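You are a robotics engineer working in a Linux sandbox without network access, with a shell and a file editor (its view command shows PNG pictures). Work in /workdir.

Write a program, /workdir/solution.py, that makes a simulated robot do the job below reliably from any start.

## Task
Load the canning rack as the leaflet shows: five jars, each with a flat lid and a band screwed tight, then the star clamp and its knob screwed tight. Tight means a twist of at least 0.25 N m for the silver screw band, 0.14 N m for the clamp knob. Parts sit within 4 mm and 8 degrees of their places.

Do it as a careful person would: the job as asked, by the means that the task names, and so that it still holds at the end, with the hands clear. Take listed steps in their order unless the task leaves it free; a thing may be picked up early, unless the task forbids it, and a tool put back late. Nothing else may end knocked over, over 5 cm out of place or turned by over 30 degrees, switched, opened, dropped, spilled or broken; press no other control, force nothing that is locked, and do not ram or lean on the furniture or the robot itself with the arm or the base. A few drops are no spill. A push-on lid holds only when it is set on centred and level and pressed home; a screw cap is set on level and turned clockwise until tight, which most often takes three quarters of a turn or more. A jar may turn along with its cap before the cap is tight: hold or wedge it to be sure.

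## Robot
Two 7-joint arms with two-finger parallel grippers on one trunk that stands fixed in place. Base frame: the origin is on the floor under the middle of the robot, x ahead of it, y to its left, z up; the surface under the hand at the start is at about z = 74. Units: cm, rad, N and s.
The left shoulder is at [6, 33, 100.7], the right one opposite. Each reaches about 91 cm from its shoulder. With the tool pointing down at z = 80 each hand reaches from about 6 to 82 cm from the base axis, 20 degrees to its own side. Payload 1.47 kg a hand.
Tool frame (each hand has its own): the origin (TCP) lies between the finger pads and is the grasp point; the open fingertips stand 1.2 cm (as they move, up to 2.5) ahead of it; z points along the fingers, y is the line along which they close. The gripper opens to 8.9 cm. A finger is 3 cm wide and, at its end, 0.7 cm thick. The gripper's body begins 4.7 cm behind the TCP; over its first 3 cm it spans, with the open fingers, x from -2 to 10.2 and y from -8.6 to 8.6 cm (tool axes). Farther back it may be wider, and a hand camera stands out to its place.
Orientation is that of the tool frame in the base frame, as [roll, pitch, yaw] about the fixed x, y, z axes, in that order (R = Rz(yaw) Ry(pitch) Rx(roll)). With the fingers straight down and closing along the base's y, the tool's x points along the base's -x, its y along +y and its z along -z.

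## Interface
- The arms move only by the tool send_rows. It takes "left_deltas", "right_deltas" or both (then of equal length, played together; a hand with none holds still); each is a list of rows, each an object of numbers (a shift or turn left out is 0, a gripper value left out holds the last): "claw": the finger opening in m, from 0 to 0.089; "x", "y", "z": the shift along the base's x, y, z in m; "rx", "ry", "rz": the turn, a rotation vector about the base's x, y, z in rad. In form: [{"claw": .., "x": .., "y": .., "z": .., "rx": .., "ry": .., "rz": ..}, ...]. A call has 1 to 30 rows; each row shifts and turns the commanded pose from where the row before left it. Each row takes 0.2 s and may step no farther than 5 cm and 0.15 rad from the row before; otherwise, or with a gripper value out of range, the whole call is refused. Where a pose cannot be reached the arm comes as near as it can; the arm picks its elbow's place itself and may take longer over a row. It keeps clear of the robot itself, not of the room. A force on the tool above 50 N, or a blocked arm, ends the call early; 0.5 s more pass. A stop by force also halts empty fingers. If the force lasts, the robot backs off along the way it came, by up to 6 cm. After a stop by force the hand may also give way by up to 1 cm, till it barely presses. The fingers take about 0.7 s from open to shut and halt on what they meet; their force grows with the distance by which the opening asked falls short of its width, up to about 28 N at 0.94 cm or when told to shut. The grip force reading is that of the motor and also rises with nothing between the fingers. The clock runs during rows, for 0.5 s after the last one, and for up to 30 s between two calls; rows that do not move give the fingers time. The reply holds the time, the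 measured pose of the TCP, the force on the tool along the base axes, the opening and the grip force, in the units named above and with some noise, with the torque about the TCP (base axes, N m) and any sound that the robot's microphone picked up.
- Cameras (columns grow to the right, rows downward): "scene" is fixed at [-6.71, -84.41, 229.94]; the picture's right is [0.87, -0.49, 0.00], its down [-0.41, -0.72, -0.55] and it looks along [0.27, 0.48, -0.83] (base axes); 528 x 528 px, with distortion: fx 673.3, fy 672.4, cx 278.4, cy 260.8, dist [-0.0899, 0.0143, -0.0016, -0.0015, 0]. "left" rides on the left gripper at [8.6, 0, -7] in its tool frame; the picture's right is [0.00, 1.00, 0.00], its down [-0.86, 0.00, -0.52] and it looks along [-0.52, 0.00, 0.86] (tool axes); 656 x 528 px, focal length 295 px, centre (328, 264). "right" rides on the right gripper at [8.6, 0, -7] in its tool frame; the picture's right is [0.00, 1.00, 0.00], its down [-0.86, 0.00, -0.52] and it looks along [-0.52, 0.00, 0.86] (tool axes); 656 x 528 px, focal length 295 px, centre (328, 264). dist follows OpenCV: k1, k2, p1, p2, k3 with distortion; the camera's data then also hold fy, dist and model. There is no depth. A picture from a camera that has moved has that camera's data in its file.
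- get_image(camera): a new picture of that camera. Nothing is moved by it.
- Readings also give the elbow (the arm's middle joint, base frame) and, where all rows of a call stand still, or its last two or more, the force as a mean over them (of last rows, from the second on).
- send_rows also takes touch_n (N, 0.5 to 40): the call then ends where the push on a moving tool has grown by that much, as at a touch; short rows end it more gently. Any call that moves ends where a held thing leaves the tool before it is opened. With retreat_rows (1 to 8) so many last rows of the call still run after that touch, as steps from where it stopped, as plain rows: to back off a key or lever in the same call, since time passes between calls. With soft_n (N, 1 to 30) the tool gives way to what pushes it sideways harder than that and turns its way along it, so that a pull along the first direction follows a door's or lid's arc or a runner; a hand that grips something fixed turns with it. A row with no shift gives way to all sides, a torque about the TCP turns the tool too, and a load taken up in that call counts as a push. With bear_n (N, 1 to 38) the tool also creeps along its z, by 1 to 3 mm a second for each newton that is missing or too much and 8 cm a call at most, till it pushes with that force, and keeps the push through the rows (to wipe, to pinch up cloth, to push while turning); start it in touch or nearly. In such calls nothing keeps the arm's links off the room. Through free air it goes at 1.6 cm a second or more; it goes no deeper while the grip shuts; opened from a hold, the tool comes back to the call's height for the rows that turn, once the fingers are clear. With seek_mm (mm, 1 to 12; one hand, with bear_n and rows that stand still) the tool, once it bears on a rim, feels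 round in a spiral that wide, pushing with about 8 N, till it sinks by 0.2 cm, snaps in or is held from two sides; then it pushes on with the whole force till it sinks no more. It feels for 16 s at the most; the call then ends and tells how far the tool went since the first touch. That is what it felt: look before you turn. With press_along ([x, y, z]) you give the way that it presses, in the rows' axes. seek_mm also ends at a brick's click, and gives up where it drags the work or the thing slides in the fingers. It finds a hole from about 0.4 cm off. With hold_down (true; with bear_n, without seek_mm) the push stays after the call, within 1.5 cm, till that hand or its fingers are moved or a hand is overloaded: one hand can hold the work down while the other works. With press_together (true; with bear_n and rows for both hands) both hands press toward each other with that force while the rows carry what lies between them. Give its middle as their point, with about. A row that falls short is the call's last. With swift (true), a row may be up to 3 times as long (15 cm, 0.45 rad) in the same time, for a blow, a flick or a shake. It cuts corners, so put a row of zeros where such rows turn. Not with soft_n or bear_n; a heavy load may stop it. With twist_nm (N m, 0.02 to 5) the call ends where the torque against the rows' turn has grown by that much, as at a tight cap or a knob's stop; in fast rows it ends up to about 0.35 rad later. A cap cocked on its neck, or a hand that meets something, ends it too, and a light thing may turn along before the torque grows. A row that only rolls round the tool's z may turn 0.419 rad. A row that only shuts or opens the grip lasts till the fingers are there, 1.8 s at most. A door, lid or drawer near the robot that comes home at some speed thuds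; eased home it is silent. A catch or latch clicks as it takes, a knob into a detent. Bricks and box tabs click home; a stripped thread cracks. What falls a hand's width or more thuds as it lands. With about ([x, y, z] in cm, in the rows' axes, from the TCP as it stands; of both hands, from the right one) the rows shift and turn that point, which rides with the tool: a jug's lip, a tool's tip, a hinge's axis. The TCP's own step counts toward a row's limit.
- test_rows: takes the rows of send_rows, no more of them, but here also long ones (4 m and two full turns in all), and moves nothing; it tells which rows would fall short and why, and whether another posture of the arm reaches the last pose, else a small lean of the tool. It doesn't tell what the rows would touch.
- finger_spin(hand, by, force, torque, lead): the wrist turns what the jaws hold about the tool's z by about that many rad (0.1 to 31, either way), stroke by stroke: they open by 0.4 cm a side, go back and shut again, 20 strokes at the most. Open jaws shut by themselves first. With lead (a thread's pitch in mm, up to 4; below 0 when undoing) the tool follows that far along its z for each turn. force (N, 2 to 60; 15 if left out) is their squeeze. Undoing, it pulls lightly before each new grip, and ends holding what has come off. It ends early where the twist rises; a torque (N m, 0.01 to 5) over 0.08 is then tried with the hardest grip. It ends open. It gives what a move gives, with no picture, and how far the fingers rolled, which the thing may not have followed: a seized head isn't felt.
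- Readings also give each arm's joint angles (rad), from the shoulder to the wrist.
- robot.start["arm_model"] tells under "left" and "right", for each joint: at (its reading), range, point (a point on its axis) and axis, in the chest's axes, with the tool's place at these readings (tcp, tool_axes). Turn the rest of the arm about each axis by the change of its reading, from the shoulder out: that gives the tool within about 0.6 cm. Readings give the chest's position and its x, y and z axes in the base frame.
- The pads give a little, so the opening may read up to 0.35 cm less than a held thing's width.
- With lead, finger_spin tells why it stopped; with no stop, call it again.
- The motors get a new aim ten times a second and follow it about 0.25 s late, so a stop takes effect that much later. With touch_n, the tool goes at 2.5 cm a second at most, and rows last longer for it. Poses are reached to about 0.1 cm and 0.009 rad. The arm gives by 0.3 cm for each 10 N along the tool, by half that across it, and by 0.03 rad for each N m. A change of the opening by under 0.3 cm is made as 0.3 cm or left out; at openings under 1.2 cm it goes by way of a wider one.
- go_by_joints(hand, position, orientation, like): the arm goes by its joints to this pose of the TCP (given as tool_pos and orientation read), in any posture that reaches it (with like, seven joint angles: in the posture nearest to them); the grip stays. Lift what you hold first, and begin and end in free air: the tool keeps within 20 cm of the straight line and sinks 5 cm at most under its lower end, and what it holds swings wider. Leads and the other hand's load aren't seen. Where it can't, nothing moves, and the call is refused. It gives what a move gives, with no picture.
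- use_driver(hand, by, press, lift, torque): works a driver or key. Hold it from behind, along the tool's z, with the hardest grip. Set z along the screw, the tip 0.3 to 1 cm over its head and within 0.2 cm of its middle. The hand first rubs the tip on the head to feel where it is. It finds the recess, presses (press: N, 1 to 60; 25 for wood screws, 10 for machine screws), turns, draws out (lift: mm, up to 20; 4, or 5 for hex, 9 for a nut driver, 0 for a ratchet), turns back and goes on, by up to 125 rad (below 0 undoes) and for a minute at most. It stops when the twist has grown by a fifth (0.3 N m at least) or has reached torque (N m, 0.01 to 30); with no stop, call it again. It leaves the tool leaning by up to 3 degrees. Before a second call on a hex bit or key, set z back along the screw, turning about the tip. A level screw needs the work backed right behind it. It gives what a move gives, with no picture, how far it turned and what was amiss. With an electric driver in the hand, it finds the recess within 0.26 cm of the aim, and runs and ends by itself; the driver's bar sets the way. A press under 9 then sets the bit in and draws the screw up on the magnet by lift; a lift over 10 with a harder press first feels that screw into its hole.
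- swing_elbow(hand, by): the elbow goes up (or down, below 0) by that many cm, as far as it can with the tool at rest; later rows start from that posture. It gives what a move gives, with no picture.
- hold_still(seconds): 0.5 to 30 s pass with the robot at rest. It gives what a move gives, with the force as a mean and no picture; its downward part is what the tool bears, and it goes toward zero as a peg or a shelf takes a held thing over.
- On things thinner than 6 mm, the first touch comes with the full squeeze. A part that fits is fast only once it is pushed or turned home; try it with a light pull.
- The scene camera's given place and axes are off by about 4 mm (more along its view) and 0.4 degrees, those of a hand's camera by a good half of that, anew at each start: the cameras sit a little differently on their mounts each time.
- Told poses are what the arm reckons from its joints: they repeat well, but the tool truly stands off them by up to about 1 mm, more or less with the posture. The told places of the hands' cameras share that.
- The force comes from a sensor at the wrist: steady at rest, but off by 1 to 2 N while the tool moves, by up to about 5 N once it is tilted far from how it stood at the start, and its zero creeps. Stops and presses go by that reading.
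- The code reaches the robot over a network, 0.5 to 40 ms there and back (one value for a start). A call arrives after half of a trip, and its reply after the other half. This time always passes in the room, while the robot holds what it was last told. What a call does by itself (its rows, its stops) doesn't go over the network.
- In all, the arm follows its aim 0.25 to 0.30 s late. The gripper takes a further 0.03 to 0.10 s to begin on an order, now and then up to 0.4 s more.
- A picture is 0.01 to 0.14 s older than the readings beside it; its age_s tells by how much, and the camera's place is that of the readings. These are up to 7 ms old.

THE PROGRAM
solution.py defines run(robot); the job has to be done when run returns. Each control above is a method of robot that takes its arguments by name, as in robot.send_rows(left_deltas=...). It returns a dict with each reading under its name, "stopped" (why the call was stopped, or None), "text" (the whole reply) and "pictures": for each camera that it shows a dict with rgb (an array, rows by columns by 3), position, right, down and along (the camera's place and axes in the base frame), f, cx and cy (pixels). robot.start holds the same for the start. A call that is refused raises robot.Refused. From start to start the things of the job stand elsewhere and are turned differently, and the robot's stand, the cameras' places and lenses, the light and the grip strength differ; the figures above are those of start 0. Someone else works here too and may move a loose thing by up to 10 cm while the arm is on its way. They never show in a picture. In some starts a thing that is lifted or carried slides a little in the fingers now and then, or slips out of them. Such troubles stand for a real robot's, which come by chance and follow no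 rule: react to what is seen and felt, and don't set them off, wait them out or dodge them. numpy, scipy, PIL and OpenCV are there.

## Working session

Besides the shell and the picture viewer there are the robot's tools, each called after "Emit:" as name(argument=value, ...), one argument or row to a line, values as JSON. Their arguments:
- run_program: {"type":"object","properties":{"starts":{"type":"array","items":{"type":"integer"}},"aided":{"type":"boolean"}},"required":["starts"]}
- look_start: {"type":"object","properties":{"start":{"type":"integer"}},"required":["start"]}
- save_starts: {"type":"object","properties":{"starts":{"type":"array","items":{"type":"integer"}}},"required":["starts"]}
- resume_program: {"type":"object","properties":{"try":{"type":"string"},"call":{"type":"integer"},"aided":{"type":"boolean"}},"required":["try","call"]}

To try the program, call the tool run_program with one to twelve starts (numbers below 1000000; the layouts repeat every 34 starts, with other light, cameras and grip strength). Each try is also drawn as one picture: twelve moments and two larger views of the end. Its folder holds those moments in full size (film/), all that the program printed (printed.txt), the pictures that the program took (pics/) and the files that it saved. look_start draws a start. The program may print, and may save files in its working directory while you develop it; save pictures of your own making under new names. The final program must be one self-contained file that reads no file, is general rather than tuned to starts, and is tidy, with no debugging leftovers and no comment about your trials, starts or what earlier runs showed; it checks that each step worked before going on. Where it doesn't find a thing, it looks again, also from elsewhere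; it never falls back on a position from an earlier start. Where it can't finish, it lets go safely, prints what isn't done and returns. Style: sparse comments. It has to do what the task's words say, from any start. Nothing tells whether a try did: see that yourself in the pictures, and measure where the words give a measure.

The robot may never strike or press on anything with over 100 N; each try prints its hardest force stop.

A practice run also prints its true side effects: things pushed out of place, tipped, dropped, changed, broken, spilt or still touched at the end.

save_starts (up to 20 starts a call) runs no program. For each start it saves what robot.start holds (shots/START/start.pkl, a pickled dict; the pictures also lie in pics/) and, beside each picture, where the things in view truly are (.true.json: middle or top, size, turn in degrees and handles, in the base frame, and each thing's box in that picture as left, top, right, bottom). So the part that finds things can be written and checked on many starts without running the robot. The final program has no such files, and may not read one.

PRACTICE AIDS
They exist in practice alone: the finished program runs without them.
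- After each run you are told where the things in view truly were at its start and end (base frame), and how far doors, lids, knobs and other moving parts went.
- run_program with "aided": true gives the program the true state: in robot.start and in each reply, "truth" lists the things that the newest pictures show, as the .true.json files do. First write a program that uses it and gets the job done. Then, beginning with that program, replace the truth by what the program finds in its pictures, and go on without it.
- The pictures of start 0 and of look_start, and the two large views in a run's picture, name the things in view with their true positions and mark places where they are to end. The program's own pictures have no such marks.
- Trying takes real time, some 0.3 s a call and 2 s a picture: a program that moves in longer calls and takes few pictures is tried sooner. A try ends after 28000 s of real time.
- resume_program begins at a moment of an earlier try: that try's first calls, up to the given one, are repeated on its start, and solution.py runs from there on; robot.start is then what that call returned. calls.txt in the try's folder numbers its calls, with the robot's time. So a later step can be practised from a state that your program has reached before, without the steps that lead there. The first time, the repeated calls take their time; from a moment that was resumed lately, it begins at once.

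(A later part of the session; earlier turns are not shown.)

```bash
cd /workdir && cat src/e_job.py
```

```text
FLAT = np.pi / 7  # angle between the band's flats
TWISTS = {BAND: (0.32, 0.28), KNOB: (0.2, 0.16)}  # aimed at, and least accepted


class Job(Bench):
    """The handling of the parts, step by step."""

    def __init__(self, robot):
        super().__init__(robot)
        self.turned = Counter()
        self.tight = set()
        self.steps = []

    # Picking and placing

    def pick(self, arm, part, lean):
        kind = part.kind
        yaw = self.best_yaw(arm, kind, part.pos, lean)
        arm.jaws(kind.width + 1.4)
        self.inspect(arm, part, yaw, lean)
        pose = grip_pose(kind, part.pos, yaw, lean)
        self.robot.tag = "hover " + kind.name  # dev
        self.travel(arm, lifted(pose, kind.height - kind.tips + 1.0))
        found = measure(arm.look(), part)
        if found.support < 0.3 or apart(found.pos, part.pos) > 0.5:
            raise Trouble(f"the {kind.name} is no longer under the hand")
        if arm.feel(pose, 4.0):
            if arm.pos[2] - pose[0][2] > 1.0:
                raise Trouble(f"the fingers met something above the {kind.name}")
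            part.pos[2] += max(arm.pos[2] - pose[0][2], 0)
        arm.jaws(kind.width - 0.55)  # not shut, so that a slipping part is not flicked away
        if not arm.grips(kind):
            raise Trouble(f"the {kind.name} was not gripped")
        arm.held, arm.offset, arm.twist = part, arm.axes.T @ (part.pos - arm.pos), part.yaw - arm.yaw
        self.loose.remove(part)

    def lower(self, arm, pos, yaw, lean, touch, slack=np.inf):
        """Set the held part down at pos, feeling for a hole if it stops early; returns how high it rests."""
        kind, pose = arm.held.kind, (pos - frame(yaw, lean) @ arm.offset, yaw, lean)
        self.carry(arm, pos, yaw, lean)
        free, height = arm.force, pose[0][2]
        touched = arm.feel(lifted(pose, -1.0), touch, 0.2)
        if arm.pos[2] - height > slack and arm.grips(kind):
            print("seek", (arm.pos[2] - height).round(2))  # dev
            arm.send([{}] * 3, bear_n=5, seek_mm=3, press_along=[0, 0, -1])
            arm.load(free)
            arm.feel(level(arm.pose, height - 1.0), touch, 0.15)
        print("lower", kind.name, (arm.pos + arm.axes @ arm.offset - pos).round(2), arm.force)  # dev
        if not arm.grips(kind):
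            raise Trouble(f"the {kind.name} slipped out of the hand")
        if not touched:
            raise Trouble(f"nothing bears the {kind.name}")
        return arm.pos[2] - height

    @staticmethod
    def release(arm, kind):
        arm.held = None
        arm.jaws(kind.width + 1.0)
        arm.move(lifted(arm.pose, kind.height - kind.tips + 0.3), step=1.5)

    def set_down(self, arm, pos, lean):
        """Leave the held part on the table."""
        part = arm.held
        self.lower(arm, pos, self.best_yaw(arm, part.kind, pos, lean), lean, 4.0)
        part.pos, part.yaw = pos, arm.yaw + arm.twist
        self.loose.append(part)
        self.release(arm, part.kind)

    def hand_over(self, parts, goal):
        """Move one of the parts to a free spot on the table from where it can be taken to the goal."""
        for part in parts:
            kind, spots = part.kind, self.free_spots(part)
            for lean in LEANS:
                for arm in self.arms:
                    for pos in spots if self.yaws(arm, kind, part.pos, lean) else ():
                        if self.yaws(arm, kind, pos, lean) and self.plan(Part(kind, pos), goal):
                            self.pick(arm, part, lean)
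                            return self.set_down(arm, pos, lean)
        raise Trouble(f"the {parts[0].kind.name} is out of reach")

    def choose(self, kind, index):
        """A part for a station, and the arm and lean that take it there."""
        if self.lost(kind) or not any(part.kind is kind for part in self.loose):
            self.survey()
        goal = self.station(index, kind)
        for _ in range(2):
            parts = sorted((p for p in self.loose if p.kind is kind), key=lambda p: apart(p.pos, goal))
            if self.lost(kind) or not parts:
                raise Trouble(f"a {kind.name} is nowhere to be seen")
            plans = [(part, *plan) for part in parts for plan in [self.plan(part, goal)] if plan]
            if plans:
                return min(plans, key=lambda plan: plan[2])
            self.hand_over(parts, goal)
        raise Trouble(f"the {kind.name} is out of reach")

    def centre_lid(self, arm, index, lean):
        """Where the lid lies on its jar; one that is off the middle is first pushed there with the fingers."""
        seat = self.station(index, LID)
        for allowed in (0.3, 0.35, 0.4, 0.5):
            lid = self.behold(arm, LID, seat, self.best_yaw(arm, BAND, seat, lean), lean)
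            if lid is None:
                self.stacks[index].remove(LID)
                raise Trouble("the lid is gone from its jar")
            if apart(lid, seat) < allowed:
                return lid
            print("Centring", (lid - seat).round(2))  # dev
            across = np.arctan2(*(lid - seat)[1::-1]) + np.pi / 2
            pose = grip_pose(LID, seat, self.best_yaw(arm, LID, seat, lean, lambda yaw: abs(wrap(yaw - across, np.pi))), lean)
            arm.jaws(LID.width + 2 * apart(lid, seat) + 1.0)
            self.travel(arm, lifted(pose, 2.5))
            if not arm.feel(pose, 3.0):
                arm.jaws(LID.width - 0.2)
                self.release(arm, LID)
        raise Trouble("the lid does not lie flat on its jar")

    def fetch(self, kind, index):
        """Measure a station and pick up a part for it; returns the arm, its lean and the part's goal."""
        part, arm, lean = self.choose(kind, index)
        self.find_rack(arm, lean)
        goal = self.station(index, kind)
        if kind is BAND:
            goal = at(self.centre_lid(arm, index, lean), kind.seat)
        self.pick(arm, part, lean)
        return arm, lean, goal

    def leave(self, arm, index, goal, lean):
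        """Let go of the held part and see that it lies at its station."""
        kind = arm.held.kind
        self.release(arm, kind)
        if self.behold(arm, kind, goal, arm.yaw, lean) is None:
            raise Trouble(f"the {kind.name} is not in its place")
        self.stacks[index].append(kind)

    # Screwing

    @staticmethod
    def sweep(arm, part, lean):
        """The range of yaw over which the hand can turn a part."""
        middle, most = arm.bearing(part.pos), 0.1
        while most < 1.75 and all(arm.reaches(grip_pose(part.kind, part.pos, middle + side * (most + 0.1), lean))
                                  for side in (-1, 1)):
            most += 0.1
        return middle - most, middle + most

    def grip_for(self, part, arms):
        """The arm and the lean that give the longest strokes on a part."""
        options = [(arm, lean) for lean in LEANS[:5] for arm in arms if self.yaws(arm, part.kind, part.pos, lean)]
        if not options:
            raise Trouble(f"the {part.kind.name} is out of reach")
        return max(options, key=lambda option: np.ptp(self.sweep(option[0], part, option[1])) - 4 * option[1])

    @staticmethod
    def arc(part, start, end, lean, pitch=0.0):
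        turns = np.linspace(0, end - start, int(abs(end - start) / 0.125) + 2)
        return [grip_pose(part.kind, part.pos + turn / (2 * np.pi) * pitch * UP, start + turn, lean) for turn in turns]

    def regrip(self, arm, part, yaw, lean):
        """Open, turn to yaw round the part and close again; returns the free force and torque."""
        arm.held = None
        arm.jaws(part.kind.width + 0.9)
        arm.move(*self.arc(part, arm.yaw, yaw, lean))
        zero = arm.force, arm.torque
        arm.jaws(0)
        if not arm.grips(part.kind):
            raise Trouble(f"the {part.kind.name} is not between the fingers")
        return zero

    def stroke(self, arm, part, index, start, end, lean, free, push, limit):
        """Turn the gripped part along its thread; tells whether it met a stop."""
        kind = part.kind
        arm.load(free + push * UP, 1)
        poses = self.arc(part, start, end, lean, kind.pitch)
        stopped = arm.send(arm.path(poses[1:], start=poses[0]), twist_nm=limit)
        self.turned[index] += start - arm.yaw
        print("stroke", arm.pos, round(self.turned[index], 2), arm.force, arm.torque, stopped)  # dev
        arm.load(free, 2)
        part.pos[2] = self.height(kind, index)
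        return bool(stopped)

    def height(self, kind, index):
        """How high a band or the knob stands on its thread by now."""
        return kind.seat - np.clip(self.turned[index], 0, kind.turns) / (2 * np.pi) * kind.pitch

    def run_down(self, arm, part, index, lean):
        """Screw a part down to its stop; one that binds early is backed off again."""
        kind = part.kind
        low, high = self.sweep(arm, part, lean)
        while self.turned[index] < kind.turns + 12:
            free, _ = self.regrip(arm, part, high, lean)
            push = 6 if kind is BAND else 3
            if self.stroke(arm, part, index, high, low, lean, free, push, 0.08):
                if self.turned[index] > 0.75 * kind.turns:
                    return
                free, _ = self.regrip(arm, part, low, lean)
                self.stroke(arm, part, index, low, min(high, low + self.turned[index] + 1), lean, free, 6, 0.5)
                self.turned[index] = max(self.turned[index], 0)
                raise Trouble(f"the {kind.name} binds on its thread")
        self.turned[index] = kind.turns
        raise Trouble(f"the {kind.name} does not run up against a stop")

    def on_flats(self, arm, band, lean):
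        """A yaw at which the fingers lie on two of the band's flats, closing along the rack's rim."""
        low, high = self.sweep(arm, band, lean)
        middle, radial = (low + high) / 2, np.arctan2(*(band.pos - self.rack.pos)[1::-1])
        first = np.clip(middle + wrap(radial + np.pi / 2 - middle, np.pi) + 0.15, low + 0.5, high - FLAT)
        wave = 0.0
        for share in (0, 1 / 3, 2 / 3):
            self.regrip(arm, band, first + share * FLAT, lean)
            wave -= (arm.gap - BAND.width) * np.exp(2j * np.pi * share)
        return first + np.angle(wave) / (2 * np.pi) % 1 * FLAT

    def tighten(self, arm, part, lean):
        """Twist in small steps up to the torque aimed at; a jar is wedged in its hole meanwhile."""
        aim, least = TWISTS[part.kind]
        best = 0.0
        for attempt in range(4):
            yaw = self.on_flats(arm, part, lean) if part.kind is BAND else arm.bearing(part.pos) + 0.4
            free, idle = self.regrip(arm, part, yaw, lean)
            side = frame(yaw)[:, 1]
            side *= np.sign(np.cross(part.pos - self.rack.pos, side)[2] or 1)
            push = (8.5 + attempt) * UP - 10 * side if part.kind is BAND else 0
            for step in range(10 if part.kind is BAND else 20):
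                arm.load(free + push, 1 if step else 3)
                poses = self.arc(part, yaw, yaw - 0.04, lean)
                arm.send(arm.path(poses[1:], start=poses[0]))
                yaw -= 0.04
                if not arm.grips(part.kind):
                    raise Trouble(f"the fingers slipped off the {part.kind.name}")
                twist = (arm.torque - idle + np.cross(arm.pos - part.pos, arm.force - free) / 100)[2]
                print("  twist %.2f" % twist, (arm.force - free).round(1), arm.gap, arm.pos[2])  # dev
                best = max(best, twist)
                if best > aim:
                    break
            arm.load(free)
            if best > (least if attempt else aim):
                return best
        raise Trouble(f"the {part.kind.name} could not be tightened")

    def screw(self, arm, part, index):
        _, lean = self.grip_for(part, [arm])
        self.run_down(arm, part, index, lean)
        twist = self.tighten(arm, part, lean)
        self.release(arm, part.kind)
        if self.behold(arm, part.kind, part.pos, arm.yaw, lean) is None:
            raise Trouble(f"the {part.kind.name} is not seen on its seat")
        self.tight.add(index)
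        print(f"The {part.kind.name} at station {index + 1} is tight: {twist:.2f} N m")

    def return_to(self, kind, index):
        """Bring open fingers round a band or knob that is already on its thread, and screw it on."""
        arm, lean = self.grip_for(Part(kind, self.station(index, kind)), self.arms)
        self.find_rack(arm, lean)
        pos = at(self.station(index), self.height(kind, index))
        yaw = self.best_yaw(arm, kind, pos, lean)
        arm.jaws(kind.width + 1.2)
        pos = self.behold(arm, kind, pos, yaw, lean)
        if pos is None:
            self.stacks[index].remove(kind)
            raise Trouble(f"the {kind.name} has come off")
        pose = grip_pose(kind, pos, yaw, lean)
        self.travel(arm, lifted(pose, kind.height + 1))
        if arm.feel(pose, 4.0):
            raise Trouble(f"the fingers met something above the {kind.name}")
        self.screw(arm, Part(kind, pos), index)

    # The steps

    def load_jar(self, index):
        arm, lean, goal = self.fetch(JAR, index)
        if self.lower(arm, goal, self.best_yaw(arm, JAR, goal, lean), lean, 7.0, 1.3) > 1.6:
            raise Trouble("the jar did not go into its hole")
        self.leave(arm, index, goal, lean)

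    def load_lid(self, index):
        arm, lean, goal = self.fetch(LID, index)
        if self.lower(arm, goal, self.best_yaw(arm, LID, goal, lean), lean, 2.0) > 1.6:
            raise Trouble("the lid met something above the jar")
        arm.jaws(LID.width + 0.3)  # the pads guide it down onto the rim
        self.leave(arm, index, goal, lean)

    def load_band(self, index):
        arm, lean, goal = self.fetch(BAND, index)
        if self.lower(arm, goal, self.best_yaw(arm, BAND, goal, lean), lean, 3.0, 0.35) > 1.2:
            raise Trouble("the band did not go over the lid")
        self.stacks[index].append(BAND)
        self.turned[index] = 0.0
        self.screw(arm, Part(BAND, goal), index)

    def load_star(self, index):
        arm, lean, goal = self.fetch(STAR, index)
        yaw = self.best_yaw(arm, STAR, goal, lean)
        yaw += wrap(self.rack.yaw - arm.twist - yaw, FIFTH)
        if self.lower(arm, goal, yaw, lean, 4.0, 0.7) > 0.9:
            raise Trouble("the star did not go down the post")
        self.leave(arm, index, goal, lean)

    def load_knob(self, index):
        arm, lean, goal = self.fetch(KNOB, index)
        low, high = self.sweep(arm, Part(KNOB, goal), lean)
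        for _ in range(3):
            knob, self.turned[index] = Part(KNOB, goal.copy()), 0.0
            self.lower(arm, goal, high, lean, 3.0, -1.0)
            free = arm.force
            self.stroke(arm, knob, index, high, low, lean, free, 5, 0.08)
            if arm.feel(lifted(arm.pose, 0.8), 4.0, 0.1):  # a light pull tells whether the thread has caught
                arm.load(free)
                self.stacks[index].append(KNOB)
                return self.screw(arm, knob, index)
        raise Trouble("the knob's thread does not catch")

    def resume(self, kind, index):
        """Look for a lost part on the rack: at its station, or astray on the plate."""
        arm = min(self.arms, key=lambda arm: apart(arm.shoulder, self.rack.pos))
        self.find_rack(arm)
        goal = self.station(index, kind)
        if self.behold(arm, kind, goal, arm.bearing(goal), 0.0) is not None:
            self.stacks[index].append(kind)
        else:
            plate = self.rack.pos + RACK.height * UP
            views = list(self.views(arm, plate, 94.0, arm.bearing(plate), 0.0, 0.26))
            self.loose += search(views, kind, plate, 8, 1, self.obstacles()[:-1])

    def advance(self, kind, index):
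        loads = {JAR: self.load_jar, LID: self.load_lid, BAND: self.load_band, STAR: self.load_star, KNOB: self.load_knob}
        if kind in self.stacks[index]:
            self.return_to(kind, index)
        else:
            loads[kind](index)

    def prepare(self):
        for arm in self.arms:
            self.park(arm)
        self.survey()
        self.table = cv2.convexHull(np.float32([part.pos[:2] for part in self.loose + [self.rack]]))
        self.stands = [(*part.pos[:2], 8.0, part.disc[3]) for part in self.loose if part.pos[2] > TABLE]
        for arm in self.arms[::-1]:
            if not arm.calibrated:
                self.calibrate(arm)
        self.find_rack(self.arms[0])
        self.steps = []
        for kind in (JAR, LID, BAND):
            places = [part.pos for part in self.loose if part.kind is kind]
            arm = min(self.arms, key=lambda arm: sum(apart(pos, arm.shoulder) for pos in places))
            self.steps += [(kind, index) for index in sorted(range(POST), key=lambda i: -apart(self.station(i), arm.shoulder))]
        self.steps += [(STAR, POST), (KNOB, POST)]

    def steps_left(self):
        return [(kind, index) for kind, index in self.steps
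                if kind not in self.stacks[index] or (kind.pitch and index not in self.tight)]

    def let_go(self, arm, right_here):
        """Empty the hand and bring it clear; a held part goes back on the table."""
        arm.send([{}])
        if arm.held and arm.grips(arm.held.kind):
            part, lean = arm.held, max(arm.lean, 0.0)
            part.pos = arm.pos
            spot = next((pos for pos in self.free_spots(part) if self.yaws(arm, part.kind, pos, lean)), None)
            if right_here or spot is None:
                arm.feel(level(arm.pose, TABLE), 3.0)
            else:
                self.set_down(arm, spot, lean)
        if arm.held or arm.read("finger_force") > 5:
            arm.jaws(max(arm.gap + 1.4, 4.0))
        arm.held = None
        arm.move(level(arm.pose, max(arm.pos[2], cruise(arm.lean))), step=2.0)

    def attempt(self, step, *arguments):
        """Run a step; tells whether it went through."""
        try:
            step(*arguments)
            return True
        except (Trouble, self.robot.Refused) as trouble:
            print("Trouble:", trouble)
            return False

    def recover(self, kind, index):
        """Free both hands and take stock; tells whether the work can go on."""
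        for arm in self.arms:
            if not any(self.attempt(self.let_go, arm, right_here) for right_here in (False, False, True)):
                return False
        if self.lost(kind) and kind not in self.stacks[index]:
            self.attempt(self.resume, kind, index)
        return True

    def run(self):
        tries = Counter()
        ready = any(self.attempt(self.prepare) for _ in range(3))
        while ready and self.steps_left():
            step = self.steps_left()[0]
            tries[step] += 1
            print("==", step[0].name, step[1])  # dev
            if not self.attempt(self.advance, *step):
                ready = self.recover(*step) and tries[step] < 7
        for arm in self.arms:
            self.attempt(self.park, arm)
        left = Counter(kind.name for kind, _ in self.steps_left())
        if left or not self.steps:
            print("Not done:", ", ".join(f"{count} x {name}" for name, count in left.items()) or "nothing was loaded")
        else:
            print("The rack is loaded.")


def run(robot):
    robot = Logged(robot)  # dev
    Job(robot).run()
```

```bash
cd /workdir; cat dev/log.py dev/e10.py dev/lg.sh dev/ed.py; ls runs | tail -20; tail -60 runs/029_start92/printed.txt | cut -c1-200
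```

```text
# ---- dev overlay
import pickle, sys, time
class Logged:
    def __init__(s, robot):
        s._r=robot; s.start=robot.start; s.Refused=robot.Refused; s.n=0; s.last=robot.start; s.f=open('log.txt','a',buffering=1); s.truth=robot.start.get('truth'); s.tag=''
    def note(s,*a):
        _print(*a,file=s.f)
    def get_image(s,camera):
        r=s._r.get_image(camera=camera); s.n+=1
        if r.get('truth'): s.truth=r['truth']
        p=dict(r['pictures'][camera]); p['rgb']=cv2.imencode('.png',p['rgb'])[1]
        pickle.dump({'pic':p,'cam':camera,'tag':s.tag,'truth':r.get('truth'),'last':{k:v for k,v in s.last.items() if k not in('pictures','truth','text','arm_model')}},open('v%04d.pkl'%s.n,'wb'))
        s.note(s.n,'PIC',camera,s.tag)
        return r
    def __getattr__(s,name):
        fn=getattr(s._r,name)
        def call(**k):
            r=fn(**k)
            if name=='test_rows': return r
            s.n+=1; s.last=r
            if r.get('truth'): s.truth=r['truth']
            h=k.get('hand') or ('left' if 'left_deltas' in k else 'right')
            o={a:b for a,b in k.items() if 'deltas' not in a}
            ex=[t for t in r['text'].split('\n') if not t.startswith(('left_','right_','time','chest','right joints','left joints'))]
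            s.note(s.n,h[0],'t%.0f'%r['time'],'n%d'%len(k.get(h+'_deltas',[])),o or '','p',r[h+'_tool_pos'],'o',r[h+'_orientation'],'F',r[h+'_contact_force'],'Tz',r[h+'_wrist_torque'][2],'g',r[h+'_finger_gap'],r[h+'_finger_force'],'j7',r[h+'_joint angles'][6],'J',r[h+'_joint angles'][:3],' | '.join(ex)[:230])
            if r.get('truth') and r[h+'_finger_force']>8 and r[h+'_finger_gap']>2:
                t=min(r['truth'],key=lambda t:np.linalg.norm(np.subtract(t['centre'],r[h+'_tool_pos']))+(0.7 if 'jar' in t['name'] and r[h+'_finger_gap']<5.65 else 0))
                s.note('      held',t['name'].split()[-1],(Rotation.from_euler('xyz',r[h+'_orientation']).as_matrix().T@np.subtract(t['centre'],r[h+'_tool_pos'])).round(2),'tilt',t['tilt'],'yaw',t['yaw'],t['centre'])
            return r
        return call
_print=print
def print(*a):
    LOG.append(0)
    with open('log.txt','a') as f: _print(*a,file=f)
    if not str(a[0]).startswith(('  ','==','stroke','lower','flats','mount','seek','The band at')): _print(*a)
LOG=[]
np.set_printoptions(precision=3,suppress=True,linewidth=200)
_run=run
def run(robot):
    import traceback
    try: _run(robot)
    except Exception as e:
        print('EXC',repr(e)[:300],[(f.name,f.lineno) for f in traceback.extract_tb(e.__traceback__)][2:])
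def run(robot):
    robot=Logged(robot); J=Job(robot)
    J.stacks=[[JAR] for _ in range(5)]+[[]]
    J.prepare()
    first=min(range(5),key=lambda i:apart(J.station(i),(71.4,21.4))); J.stacks[first].append(LID)
    def tell(i,t):
        s=J.station(i); near=lambda n:min((t for t in robot.truth if n in t['name']),key=lambda t:apart(t['centre'],s))
        l,j=near('lid'),near('jar'); print(t,i,np.subtract(l['centre'],j['centre']).round(2),l['tilt'])
    rng=np.random.default_rng(1)
    for i,off in zip([first]+[i for i in range(5) if i!=first],(0,0.9,1.3,1.7,2.1)):
        try:
            if off:
                arm,lean,goal=J.fetch(LID,i)
                J.lower(arm,goal+off*heading(np.float64(rng.uniform(0,6.28))),J.best_yaw(arm,LID,goal,lean),lean,2.0)
                arm.jaws(5.1); J.leave(arm,i,goal,lean)
            arm,lean=J.grip_for(Part(BAND,J.station(i,BAND)),J.arms); J.find_rack(arm,lean)
            tell(i,'before'); J.centre_lid(arm,i,lean)
        except Trouble as e:
            print('T',e); J.recover(LID,i)
        tell(i,'after')
#!/bin/bash
# run first-call last-call [width]
awk -v a=$2 -v b=$3 '/^[0-9]+ /{n=$1} n>=a && n<=b' runs/$1/log.txt | grep -v "  spot" | sed -E "s/ o \[[^]]*, ([^],]*)\]/ y\1/; s/; the commanded pose now.*//; s/stopped in row/ST/; s/the force on the tool changed by as much as was asked/touch/; s/ j7 [-0-9.]*//; s/ +/ /g; s/, /,/g" | cut -c1-${4:-150}
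def sub(f,a,b,n=1):
    f=f if '/' in f or f.endswith('.sh') else 'src/'+f
    s=open(f).read(); assert a in s,(f,a); open(f,'w').write(s.replace(a,b) if n==0 else s.replace(a,b,n))
024_start81
024_start82
025_start73
026_start82
027_start71
027_start77
027_start85
028_start100
028_start111
028_start119
028_start135
028_start139
028_start68
028_start86
028_start88
028_start91
028_start92
028_start94
028_start96
029_start92
Not in sight: lid
before 0 [2.7 8.  3.7] 6
T the lid is gone from its jar
after 0 [2.7 8.  3.7] 6
T the lid was not gripped
after 1 [-0.4 -0.2  3.7] 6
before 2 [-1.7 -0.1  3.8] 0
Centring [-1.29 -0.08  0.  ]
Centring [ 0.46 -0.    0.  ]
Centring [0.45 0.06 0.  ]
after 2 [0.  0.  3.5] 0
before 3 [ 1.5 -0.8  3.8] 0
Centring [ 1.58 -0.4   0.  ]
after 3 [-0.1 -0.4  3.7] 5
before 4 [1.7 1.5 3.8] 0
Centring [1.32 1.81 0.  ]
T the lid is gone from its jar
after 4 [ 4.5  2.8 -1. ] 0
```

```bash
cd /workdir && dev/lg.sh 029_start92 1 400 170 | grep -v "^ *loose" | sed -n 20,200p
```

```text
20 l t294 n12 p [68.05,35.94,103.96] y-0.004 F [0.4,0.6,0.0] Tz -0.01 g 5.8 0.1 J [1.923,-0.641,-1.667] 
21 PIC left survey
22 l t297 n12 p [34.97,52.0,103.03] y0.585 F [0.2,0.3,-0.3] Tz 0.0 g 5.8 0.0 J [0.738,-0.923,-0.894] 
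23 l t300 n9 p [48.03,33.0,103.96] y-0.005 F [0.2,0.2,-0.2] Tz 0.02 g 5.8 0.1 J [1.126,-0.801,-0.86] 
24 PIC left survey
25 l t302 n9 p [34.98,52.05,103.01] y0.585 F [0.5,0.5,-0.4] Tz 0.0 g 5.8 0.1 J [0.738,-0.923,-0.899] 
26 r t305 n14 p [49.04,-4.0,103.98] y-0.005 F [0.2,-0.4,0.0] Tz 0.02 g 8.88 0.0 J [0.052,-0.093,0.599] 
27 PIC right survey
28 r t307 n7 p [65.96,-8.07,103.95] y0.004 F [0.7,0.0,-0.1] Tz 0.0 g 8.88 0.0 J [0.024,0.319,0.496] 
29 PIC right survey
30 r t310 n12 p [50.03,-42.94,104.02] y-0.002 F [0.1,0.2,0.3] Tz -0.02 g 8.88 0.0 J [-0.304,-0.353,0.044] 
31 PIC right survey
Not in sight: lid
32 r t325 n13 p [43.39,-5.42,90.06] y-0.969 F [0.2,0.1,-0.1] Tz 0.0 g 8.88 0.0 J [-0.229,0.099,0.88] 
33 PIC right cal
34 r t326 n6 p [44.19,-6.71,99.05] y-0.969 F [-0.1,0.0,-0.5] Tz 0.0 g 8.88 0.1 J [-0.257,-0.058,0.841] 
35 PIC right cal
36 r t328 n6 p [50.54,-13.81,89.95] y-0.775 F [-0.1,0.2,0.5] Tz 0.0 g 8.88 0.1 J [-0.389,0.185,0.829] 
37 PIC right cal
38 r t334 n24 p [44.66,-3.5,89.93] y1.833 F [0.1,0.1,0.0] Tz -0.01 g 8.88 0.0 J [-0.506,0.37,1.248] 
39 PIC right cal
40 r t339 n22 p [34.97,-50.05,103.14] y-0.532 F [0.1,0.3,0.0] Tz -0.01 g 8.88 0.0 J [-2.552,0.806,2.34] 
41 r t342 n0 {'hand': 'right','position': [34.97,-50.05,103.14],'orientation': [3.14,-0.003,-0.532],'like': [-0.55,-0.6,0.0,2.5,0.0,1.1,0.0]} p [34.94,-50.0,103.17] y-0.5
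42 r t348 n23 p [47.54,-12.58,98.92] y2.03 F [0.1,0.0,0.3] Tz 0.0 g 8.88 0.1 J [0.206,-0.035,0.248] 
43 PIC right cal
44 r t349 n6 p [48.37,-14.0,90.02] y2.028 F [0.0,-0.1,0.0] Tz 0.0 g 8.88 0.0 J [0.192,0.065,0.23] 
45 PIC right cal
mount right [ 0.042 0.152 -0.161 -0.004 0.004 -0.005] 0.02203753662426341
46 r t355 n23 p [34.88,-49.97,103.01] y-0.531 F [-0.1,0.4,0.1] Tz 0.0 g 8.88 0.2 J [-0.492,-0.492,-0.031] 
47 l t360 n25 p [48.45,3.88,89.96] y-2.196 F [0.4,0.4,-0.5] Tz 0.0 g 5.8 0.0 J [2.569,-0.86,-1.656] 
48 PIC left cal
49 l t366 n25 p [34.97,52.04,102.99] y0.574 F [0.5,0.3,-0.3] Tz -0.01 g 5.8 0.0 J [0.724,-0.913,-0.894] 
50 l t371 n25 p [47.47,2.54,99.02] y-2.196 F [0.5,0.3,-0.5] Tz -0.01 g 5.8 0.1 J [2.573,-0.696,-1.576] 
51 PIC left cal
52 l t377 n25 p [35.01,52.05,103.03] y0.581 F [0.3,0.2,-0.4] Tz 0.0 g 5.8 0.1 J [0.71,-0.892,-0.892] 
53 l t382 n23 p [42.95,-5.57,89.98] y-1.999 F [0.3,0.2,-0.3] Tz 0.0 g 5.8 0.0 J [2.918,-0.653,-1.894] 
54 PIC left cal
55 l t387 n23 p [35.03,52.03,102.99] y0.583 F [0.3,0.4,-0.3] Tz 0.0 g 5.8 0.0 J [0.684,-0.871,-0.883] 
56 l t391 n15 p [50.43,3.38,89.98] y0.601 F [0.2,0.4,-0.5] Tz 0.0 g 5.8 0.1 J [1.213,0.351,-0.696] 
57 PIC left cal
58 l t393 n6 p [43.2,-2.44,99.1] y0.803 F [0.2,0.4,-0.6] Tz 0.0 g 5.8 0.0 J [1.41,0.175,-0.698] 
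59 PIC left cal
60 l t395 n6 p [42.04,-3.57,89.99] y0.803 F [0.2,0.2,-0.5] Tz 0.0 g 5.8 0.1 J [1.454,0.274,-0.71] 
61 PIC left cal
mount left [ 0.199 -0.175 -0.106 -0.004 -0.006 0. ] 0.03867109671524586
62 l t397 n11 p [61.96,20.14,94.02] y-0.227 F [0.2,0.4,-0.5] Tz -0.01 g 5.8 0.1 J [0.775,0.456,-0.675] 
63 PIC left rack
 measure rack [64.12 19.5 74. ] [-0.05 -0.22] yaw 0.000 sup 0.71 scale -0.041
 holes [-0.2 -0.02 0. ] yaw 0.263 sup 0.48
64 l t399 n4 p [61.98,20.03,94.02] y-0.227 F [0.2,0.3,-0.6] Tz -0.01 g 5.8 0.0 J [0.782,0.452,-0.677] 
65 PIC left rack
 measure rack [64.33 19.48 74. ] [ 0.21 -0.01] yaw 0.263 sup 0.70 scale -0.046
 holes [0.23 0.08 0. ] yaw -0.940 sup 0.47
before 0 [2.7 8. 3.7] 6
66 l t401 n5 p [63.08,15.15,90.41] y-0.304 F [0.5,0.3,-0.4] Tz 0.0 g 5.8 0.0 J [0.771,0.567,-0.602] 
67 PIC left confirm lid
 measure lid [68.1 15.83 81.6 ] [0.35 0.65] yaw 0.000 sup 0.19 scale -0.004
68 l t403 n7 p [63.47,12.93,94.56] y0.1 F [0.1,0.3,-0.6] Tz 0.0 g 5.8 0.0 J [0.822,0.578,-0.661] 
69 PIC left confirm lid
 measure lid [68.34 14.61 81.6 ] [ 0.59 -0.56] yaw 0.000 sup 0.25 scale -0.015
70 l t406 n10 p [65.36,16.33,99.42] y-0.702 F [0.2,0.3,-0.7] Tz 0.0 g 5.8 0.0 J [0.644,0.567,-0.546] 
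71 PIC left confirm lid
 measure lid [66.41 14.25 81.6 ] [-0.59 -0.67] yaw 0.000 sup 0.21 scale -0.014
T the lid is gone from its jar
72 l t407 n1 p [65.36,16.33,99.41] y-0.702 F [0.2,0.3,-0.6] Tz 0.01 g 5.8 0.1 J [0.644,0.567,-0.546] 
73 l t408 n2 p [65.36,16.33,99.41] y-0.702 F [0.2,0.3,-0.6] Tz 0.01 g 5.8 0.2 J [0.644,0.567,-0.546] 
74 r t408 n1 p [34.91,-49.98,103.0] y-0.531 F [-0.2,0.4,0.3] Tz 0.0 g 8.88 0.0 J [-0.492,-0.49,-0.033] 
75 r t409 n2 p [34.91,-49.98,103.0] y-0.531 F [-0.2,0.4,0.2] Tz 0.0 g 8.88 0.0 J [-0.492,-0.49,-0.033] 
after 0 [2.7 8. 3.7] 6
76 r t411 n1 p [34.93,-49.97,103.01] y-0.531 F [-0.2,0.4,0.0] Tz -0.01 g 6.2 0.0 J [-0.492,-0.485,-0.028] 
77 l t414 n14 p [34.97,51.93,103.06] y0.578 F [0.2,0.0,-0.5] Tz -0.01 g 5.8 0.1 J [0.36,-0.648,-0.719] 
78 r t418 n16 p [68.99,-4.86,90.02] y0.2 F [0.1,0.4,0.3] Tz -0.03 g 6.2 0.0 J [0.115,0.682,0.44] 
79 PIC right inspect lid
 measure lid [76.28 -4.04 74. ] [ 0.85 -0.6 ] yaw 0.000 sup 0.29 scale -0.009
 measure lid [75.14 -3.65 75.8 ] [-0.28 -0.19] yaw 0.000 sup 0.99 scale -0.026
80 r t420 n7 p [75.02,-3.63,79.77] y0.206 F [0.1,0.2,0.5] Tz -0.01 g 6.2 0.1 J [0.225,1.065,0.351] 
81 PIC right hover lid
 measure lid [75.18 -3.62 75.8 ] [0.04 0.04] yaw 0.000 sup 0.86 scale 0.015
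82 r t422 n5 {'touch_n': 4.0} p [75.09,-3.71,77.59] y0.206 F [0.2,0.3,0.5] Tz -0.02 g 6.2 0.0 J [0.23,1.101,0.34] 
83 r t423 n1 p [75.11,-3.72,77.62] y0.203 F [0.1,0.0,0.5] Tz -0.01 g 4.76 18.4 J [0.225,1.1,0.346] 
 held lid [-0.29 0.01 1.5 ] tilt 1 yaw -86.0 [75.2,-3.7,76.1]
84 r t424 n4 p [75.07,-3.71,80.02] y0.206 F [0.1,0.4,0.2] Tz -0.02 g 4.76 18.8 J [0.227,1.059,0.347] 
 held lid [-0.35 -0.01 1.48] tilt 2 yaw -86.0 [75.1,-3.7,78.5]
85 r t431 n12 {'touch_n': 5} p [60.02,-2.14,80.13] y0.511 F [0.3,0.6,0.0] Tz -0.02 g 4.76 18.8 J [0.075,0.637,0.487] 
 held lid [-0.29 0. 1.51] tilt 1 yaw -69.0 [60.1,-2.1,78.6]
86 r t436 n27 {'touch_n': 4.0} p [60.01,-2.06,76.68] y0.52 F [-0.5,0.0,0.4] Tz -0.03 g 4.76 18.2 J [0.11,0.703,0.44] ST 20 (right hand): touch
 held lid [-0.28 -0.01 1.56] tilt 1 yaw -68.0 [60.1,-2.0,75.1]
lower lid [ 0.02 -0. 0.86] [-0.5 0. 0.4]
87 r t436 n1 p [60.02,-2.06,76.68] y0.52 F [-0.4,0.4,0.3] Tz -0.03 g 5.76 0.0 J [0.11,0.703,0.44] 
88 r t438 n3 p [59.99,-2.06,78.28] y0.52 F [0.4,0.4,0.3] Tz -0.02 g 5.76 0.1 J [0.094,0.672,0.461] 
89 r t442 n18 p [35.04,-50.07,103.05] y-0.531 F [0.0,0.5,0.1] Tz -0.01 g 5.76 0.1 J [-0.6,-0.489,0.056] 
90 l t446 n13 p [62.16,19.95,93.91] y-0.227 F [0.2,0.1,-0.3] Tz 0.0 g 5.8 0.0 J [0.73,0.445,-0.614] 
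91 PIC left rack
 measure rack [64.18 19.5 74. ] [-0.15 0.02] yaw -0.940 sup 0.72 scale -0.036
92 l t446 n1 p [62.16,19.96,93.92] y-0.227 F [0.1,0.3,-0.2] Tz 0.0 g 6.2 0.1 J [0.73,0.443,-0.614] 
93 l t448 n8 p [55.95,0.59,90.08] y-0.573 F [0.2,0.2,-0.3] Tz 0.0 g 6.2 0.2 J [0.942,0.524,-0.461] 
94 PIC left inspect lid
 measure lid [60.08 -2.03 74. ] [ 0.08 -0.03] yaw 0.317 sup 1.00 scale 0.029
 measure lid [60.29 -2.33 75.8 ] [ 0.04 -0.14] yaw 0.317 sup 0.53 scale -0.070
95 l t450 n7 p [60.1,-1.99,78.52] y-0.579 F [0.2,0.2,-0.5] Tz 0.0 g 6.2 0.1 J [0.838,0.838,-0.365] 
96 PIC left hover lid
 measure lid [60.18 -2.03 74. ] [0.11 0. ] yaw 0.317 sup 1.00 scale 0.021
97 l t452 n5 {'touch_n': 4.0} p [60.02,-2.07,76.83] y-0.579 F [0.1,0.1,0.2] Tz 0.0 g 6.2 0.2 J [0.834,0.864,-0.354] ST 5 (left hand): touch
98 l t453 n1 p [60.3,-1.96,77.1] y-0.572 F [0.4,1.6,3.9] Tz 0.03 g 4.32 1.4 J [0.831,0.857,-0.356] 
T the lid was not gripped
99 l t454 n1 p [60.29,-1.97,77.1] y-0.572 F [0.5,1.5,3.9] Tz 0.02 g 4.32 1.9 J [0.831,0.857,-0.356] 
100 l t456 n8 p [60.12,-2.05,89.7] y-0.576 F [0.0,0.2,-0.4] Tz 0.0 g 4.28 0.0 J [0.826,0.696,-0.374] 
101 l t457 n2 p [60.29,-1.94,89.91] y-0.565 F [0.1,0.3,-0.6] Tz -0.01 g 4.28 0.0 J [0.827,0.695,-0.377] 
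102 r t458 n1 p [35.05,-50.04,103.06] y-0.531 F [0.0,0.8,0.0] Tz -0.01 g 5.76 0.0 J [-0.6,-0.489,0.056] 
103 r t459 n2 p [35.05,-50.04,103.06] y-0.531 F [0.1,0.9,-0.3] Tz -0.01 g 5.76 0.1 J [-0.6,-0.489,0.056] 
after 1 [-0.4 -0.2 3.7] 6
104 l t462 n8 p [61.94,20.04,93.98] y-0.236 F [0.2,0.2,-0.3] Tz 0.01 g 4.28 0.0 J [0.682,0.424,-0.552] 
105 PIC left rack
 measure rack [64.17 19.47 74. ] [-0.01 -0.03] yaw -0.940 sup 0.66 scale -0.035
106 l t463 n1 p [61.94,20.03,93.97] y-0.236 F [0.2,0.3,-0.2] Tz 0.01 g 6.2 0.0 J [0.682,0.424,-0.552] 
107 l t465 n8 p [56.06,0.55,90.01] y-0.571 F [0.2,0.3,-0.4] Tz -0.01 g 6.2 0.1 J [0.895,0.515,-0.401] 
108 PIC left inspect lid
 measure lid [60.05 -2.08 74. ] [ 0.05 -0.11] yaw 0.317 sup 1.00 scale 0.032
 measure lid [60.46 -2.26 75.8 ] [ 0.19 -0.09] yaw 0.317 sup 0.57 scale -0.042
 measure lid [60.13 -2.14 74.54] [ 0.05 -0.11] yaw 0.317 sup 1.00 scale -0.025
109 l t467 n7 p [60.13,-2.13,78.54] y-0.576 F [0.2,0.3,-0.4] Tz -0.01 g 6.2 0.2 J [0.827,0.84,-0.353] 
110 PIC left hover lid
 measure lid [60.49 -2.36 74.54] [ 0.36 -0.22] yaw 0.317 sup 0.49 scale -0.033
111 l t468 n5 {'touch_n': 4.0} p [60.11,-2.14,76.24] y-0.576 F [0.4,0.2,-0.3] Tz 0.0 g 6.2 0.0 J [0.819,0.876,-0.339] 
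112 l t470 n1 p [60.13,-2.15,76.37] y-0.576 F [0.4,0.3,1.7] Tz 0.0 g 4.84 16.1 J [0.822,0.874,-0.34] 
 held lid [-0.08 0.12 2.17] tilt 0 yaw -69.0 [60.0,-2.2,74.2]
113 l t472 n5 p [60.16,-2.1,79.76] y-0.576 F [0.2,0.3,-0.6] Tz -0.01 g 4.84 15.8 J [0.826,0.82,-0.349] 
 held lid [-0.13 0.09 2.16] tilt 0 yaw -69.0 [60.0,-2.1,77.6]
114 l t475 n16 p [50.1,27.99,79.73] y-0.244 F [0.1,0.2,-0.5] Tz 0.0 g 4.84 15.6 J [0.728,0.25,-0.606] 
 held lid [-0.1 0.02 2.13] tilt 0 yaw -50.0 [50.0,28.0,77.6]
115 l t484 n13 {'touch_n': 5} p [62.93,26.78,85.47] y-0.103 F [0.3,0.3,-0.2] Tz 0.0 g 4.84 16.3 J [0.602,0.532,-0.583] 
 held lid [-0.13 -0.01 2.17] tilt 0 yaw -42.0 [62.8,26.8,83.3]
116 l t486 n16 {'touch_n': 2.0} p [62.94,26.91,84.27] y-0.103 F [0.1,0.2,-0.1] Tz 0.0 g 4.84 16.2 J [0.592,0.55,-0.571] ST 9 (left hand): touch
 held lid [-0.14 0.02 2.17] tilt 0 yaw -42.0 [62.8,26.9,82.1]
lower lid [0.07 0.03 0.84] [ 0.1 0.2 -0.1]
117 l t487 n1 p [62.94,26.91,84.27] y-0.103 F [0.2,0.2,-0.2] Tz 0.0 g 5.12 0.1 J [0.593,0.55,-0.571] 
118 l t488 n1 p [62.94,26.91,84.27] y-0.103 F [0.1,0.3,-0.3] Tz 0.0 g 5.8 0.1 J [0.593,0.55,-0.571] 
119 l t490 n3 p [62.93,26.92,85.92] y-0.103 F [0.1,0.3,-0.3] Tz -0.01 g 5.8 0.1 J [0.602,0.527,-0.583] 
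120 l t491 n5 p [58.25,27.56,90.44] y-0.103 F [0.1,0.2,-0.4] Tz 0.0 g 5.8 0.1 J [0.682,0.297,-0.632] 
121 PIC left confirm lid
 measure lid [62.84 26.93 81.6 ] [-0.07 0.2 ] yaw 0.000 sup 0.85 scale 0.049
122 l t493 n6 p [61.96,19.98,93.97] y-0.227 F [0.1,0.4,-0.2] Tz -0.01 g 5.8 0.0 J [0.679,0.421,-0.548] 
123 PIC left rack
 measure rack [64.17 19.49 74. ] [-0.01 0.01] yaw -0.940 sup 0.63 scale -0.031
before 2 [-1.7 -0.1 3.8] 0
124 l t495 n6 p [58.2,27.6,90.45] y-0.101 F [-0.1,0.1,-0.3] Tz -0.01 g 5.8 0.1 J [0.696,0.302,-0.646] 
125 PIC left confirm lid
 measure lid [62.86 26.91 81.6 ] [-0.04 0.17] yaw 0.000 sup 0.81 scale 0.042
Centring [-1.29 -0.08 0. ]
126 l t496 n1 p [58.21,27.59,90.45] y-0.101 F [-0.1,0.2,-0.2] Tz -0.02 g 8.4 0.1 J [0.696,0.302,-0.646] 
127 l t499 n14 p [64.13,27.03,85.7] y-1.5 F [-0.2,0.3,-0.3] Tz -0.01 g 8.4 0.0 J [0.421,0.524,-0.379] 
128 l t501 n6 {'touch_n': 3.0} p [64.18,27.04,83.14] y-1.508 F [0.2,0.3,-0.3] Tz -0.01 g 8.4 0.2 J [0.407,0.562,-0.36] 
129 l t503 n1 p [64.32,27.08,83.3] y-1.503 F [3.2,1.1,1.1] Tz -0.01 g 4.8 16.8 J [0.401,0.559,-0.358] 
 held lid [0.07 0.03 1.4 ] tilt 2 yaw -43.0 [64.3,27.0,81.9]
130 l t504 n1 p [64.11,27.02,83.11] y-1.503 F [0.1,0.2,0.0] Tz -0.01 g 5.76 0.1 J [0.408,0.559,-0.36] 
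131 l t505 n3 p [64.18,27.01,84.68] y-1.503 F [0.1,0.2,-0.5] Tz -0.01 g 5.76 0.1 J [0.407,0.541,-0.361] 
132 l t508 n15 p [58.22,27.51,90.54] y-0.105 F [0.0,0.2,-0.3] Tz -0.01 g 5.76 0.0 J [0.677,0.291,-0.625] 
133 PIC left confirm lid
 measure lid [64.61 26.98 81.6 ] [-0.04 0.25] yaw 0.000 sup 0.82 scale -0.000
Centring [ 0.46 -0. 0. ]
134 l t510 n1 p [58.22,27.51,90.54] y-0.105 F [0.0,0.2,-0.3] Tz -0.01 g 6.76 0.1 J [0.677,0.291,-0.625] 
135 l t513 n15 p [64.11,27.08,85.51] y-1.606 F [0.0,0.2,-0.4] Tz -0.02 g 6.76 0.1 J [0.387,0.517,-0.34] 
136 l t515 n5 {'touch_n': 3.0} p [64.09,26.96,83.12] y-1.604 F [0.1,0.1,-0.2] Tz -0.01 g 6.76 0.1 J [0.417,0.562,-0.368] 
137 l t516 n1 p [64.3,27.01,83.28] y-1.602 F [3.2,1.0,-0.4] Tz -0.01 g 4.8 16.6 J [0.414,0.56,-0.368] 
 held lid [-0.08 0.01 1.38] tilt 2 yaw -43.0 [64.3,27.1,81.9]
138 l t517 n1 p [64.1,26.94,83.14] y-1.602 F [-0.1,0.3,-0.3] Tz 0.0 g 5.76 0.2 J [0.414,0.56,-0.367] 
139 l t518 n3 p [64.13,26.99,84.76] y-1.602 F [0.1,0.1,-0.3] Tz -0.01 g 5.76 0.1 J [0.415,0.538,-0.37] 
140 l t522 n16 p [58.25,27.59,90.47] y-0.1 F [0.0,0.2,-0.4] Tz -0.02 g 5.76 0.0 J [0.691,0.3,-0.642] 
141 PIC left confirm lid
 measure lid [64.6 27.04 81.6 ] [-0.05 0.31] yaw 0.000 sup 0.88 scale 0.005
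Centring [0.45 0.06 0. ]
142 l t523 n1 p [58.26,27.59,90.47] y-0.101 F [0.2,0.0,-0.4] Tz -0.02 g 6.64 0.0 J [0.691,0.3,-0.642] 
143 l t527 n17 p [64.12,27.01,85.52] y1.698 F [0.1,0.1,-0.4] Tz 0.0 g 6.64 0.1 J [0.771,0.677,-0.841] 
144 l t529 n5 {'touch_n': 3.0} p [64.18,26.96,83.01] y1.698 F [-0.1,0.1,-0.3] Tz 0.0 g 6.64 0.1 J [0.761,0.709,-0.813] 
145 l t530 n1 p [64.34,27.01,83.15] y1.699 F [2.9,0.7,0.8] Tz -0.01 g 4.8 16.4 J [0.761,0.707,-0.815] 
 held lid [ 0.09 -0.04 1.25] tilt 1 yaw -43.0 [64.3,27.1,81.9]
146 l t531 n1 p [64.22,26.98,83.05] y1.699 F [0.1,0.2,-0.3] Tz -0.02 g 5.76 0.1 J [0.763,0.705,-0.813] 
147 l t532 n3 p [64.23,27.0,84.69] y1.698 F [0.0,0.1,-0.3] Tz -0.01 g 5.76 0.1 J [0.764,0.684,-0.826] 
148 l t536 n18 p [58.21,27.54,90.51] y-0.103 F [0.2,0.2,-0.3] Tz -0.02 g 5.76 0.0 J [0.674,0.291,-0.62] 
149 PIC left confirm lid
 measure lid [64.59 27.06 81.6 ] [-0.06 0.32] yaw 0.000 sup 0.82 scale -0.007
```

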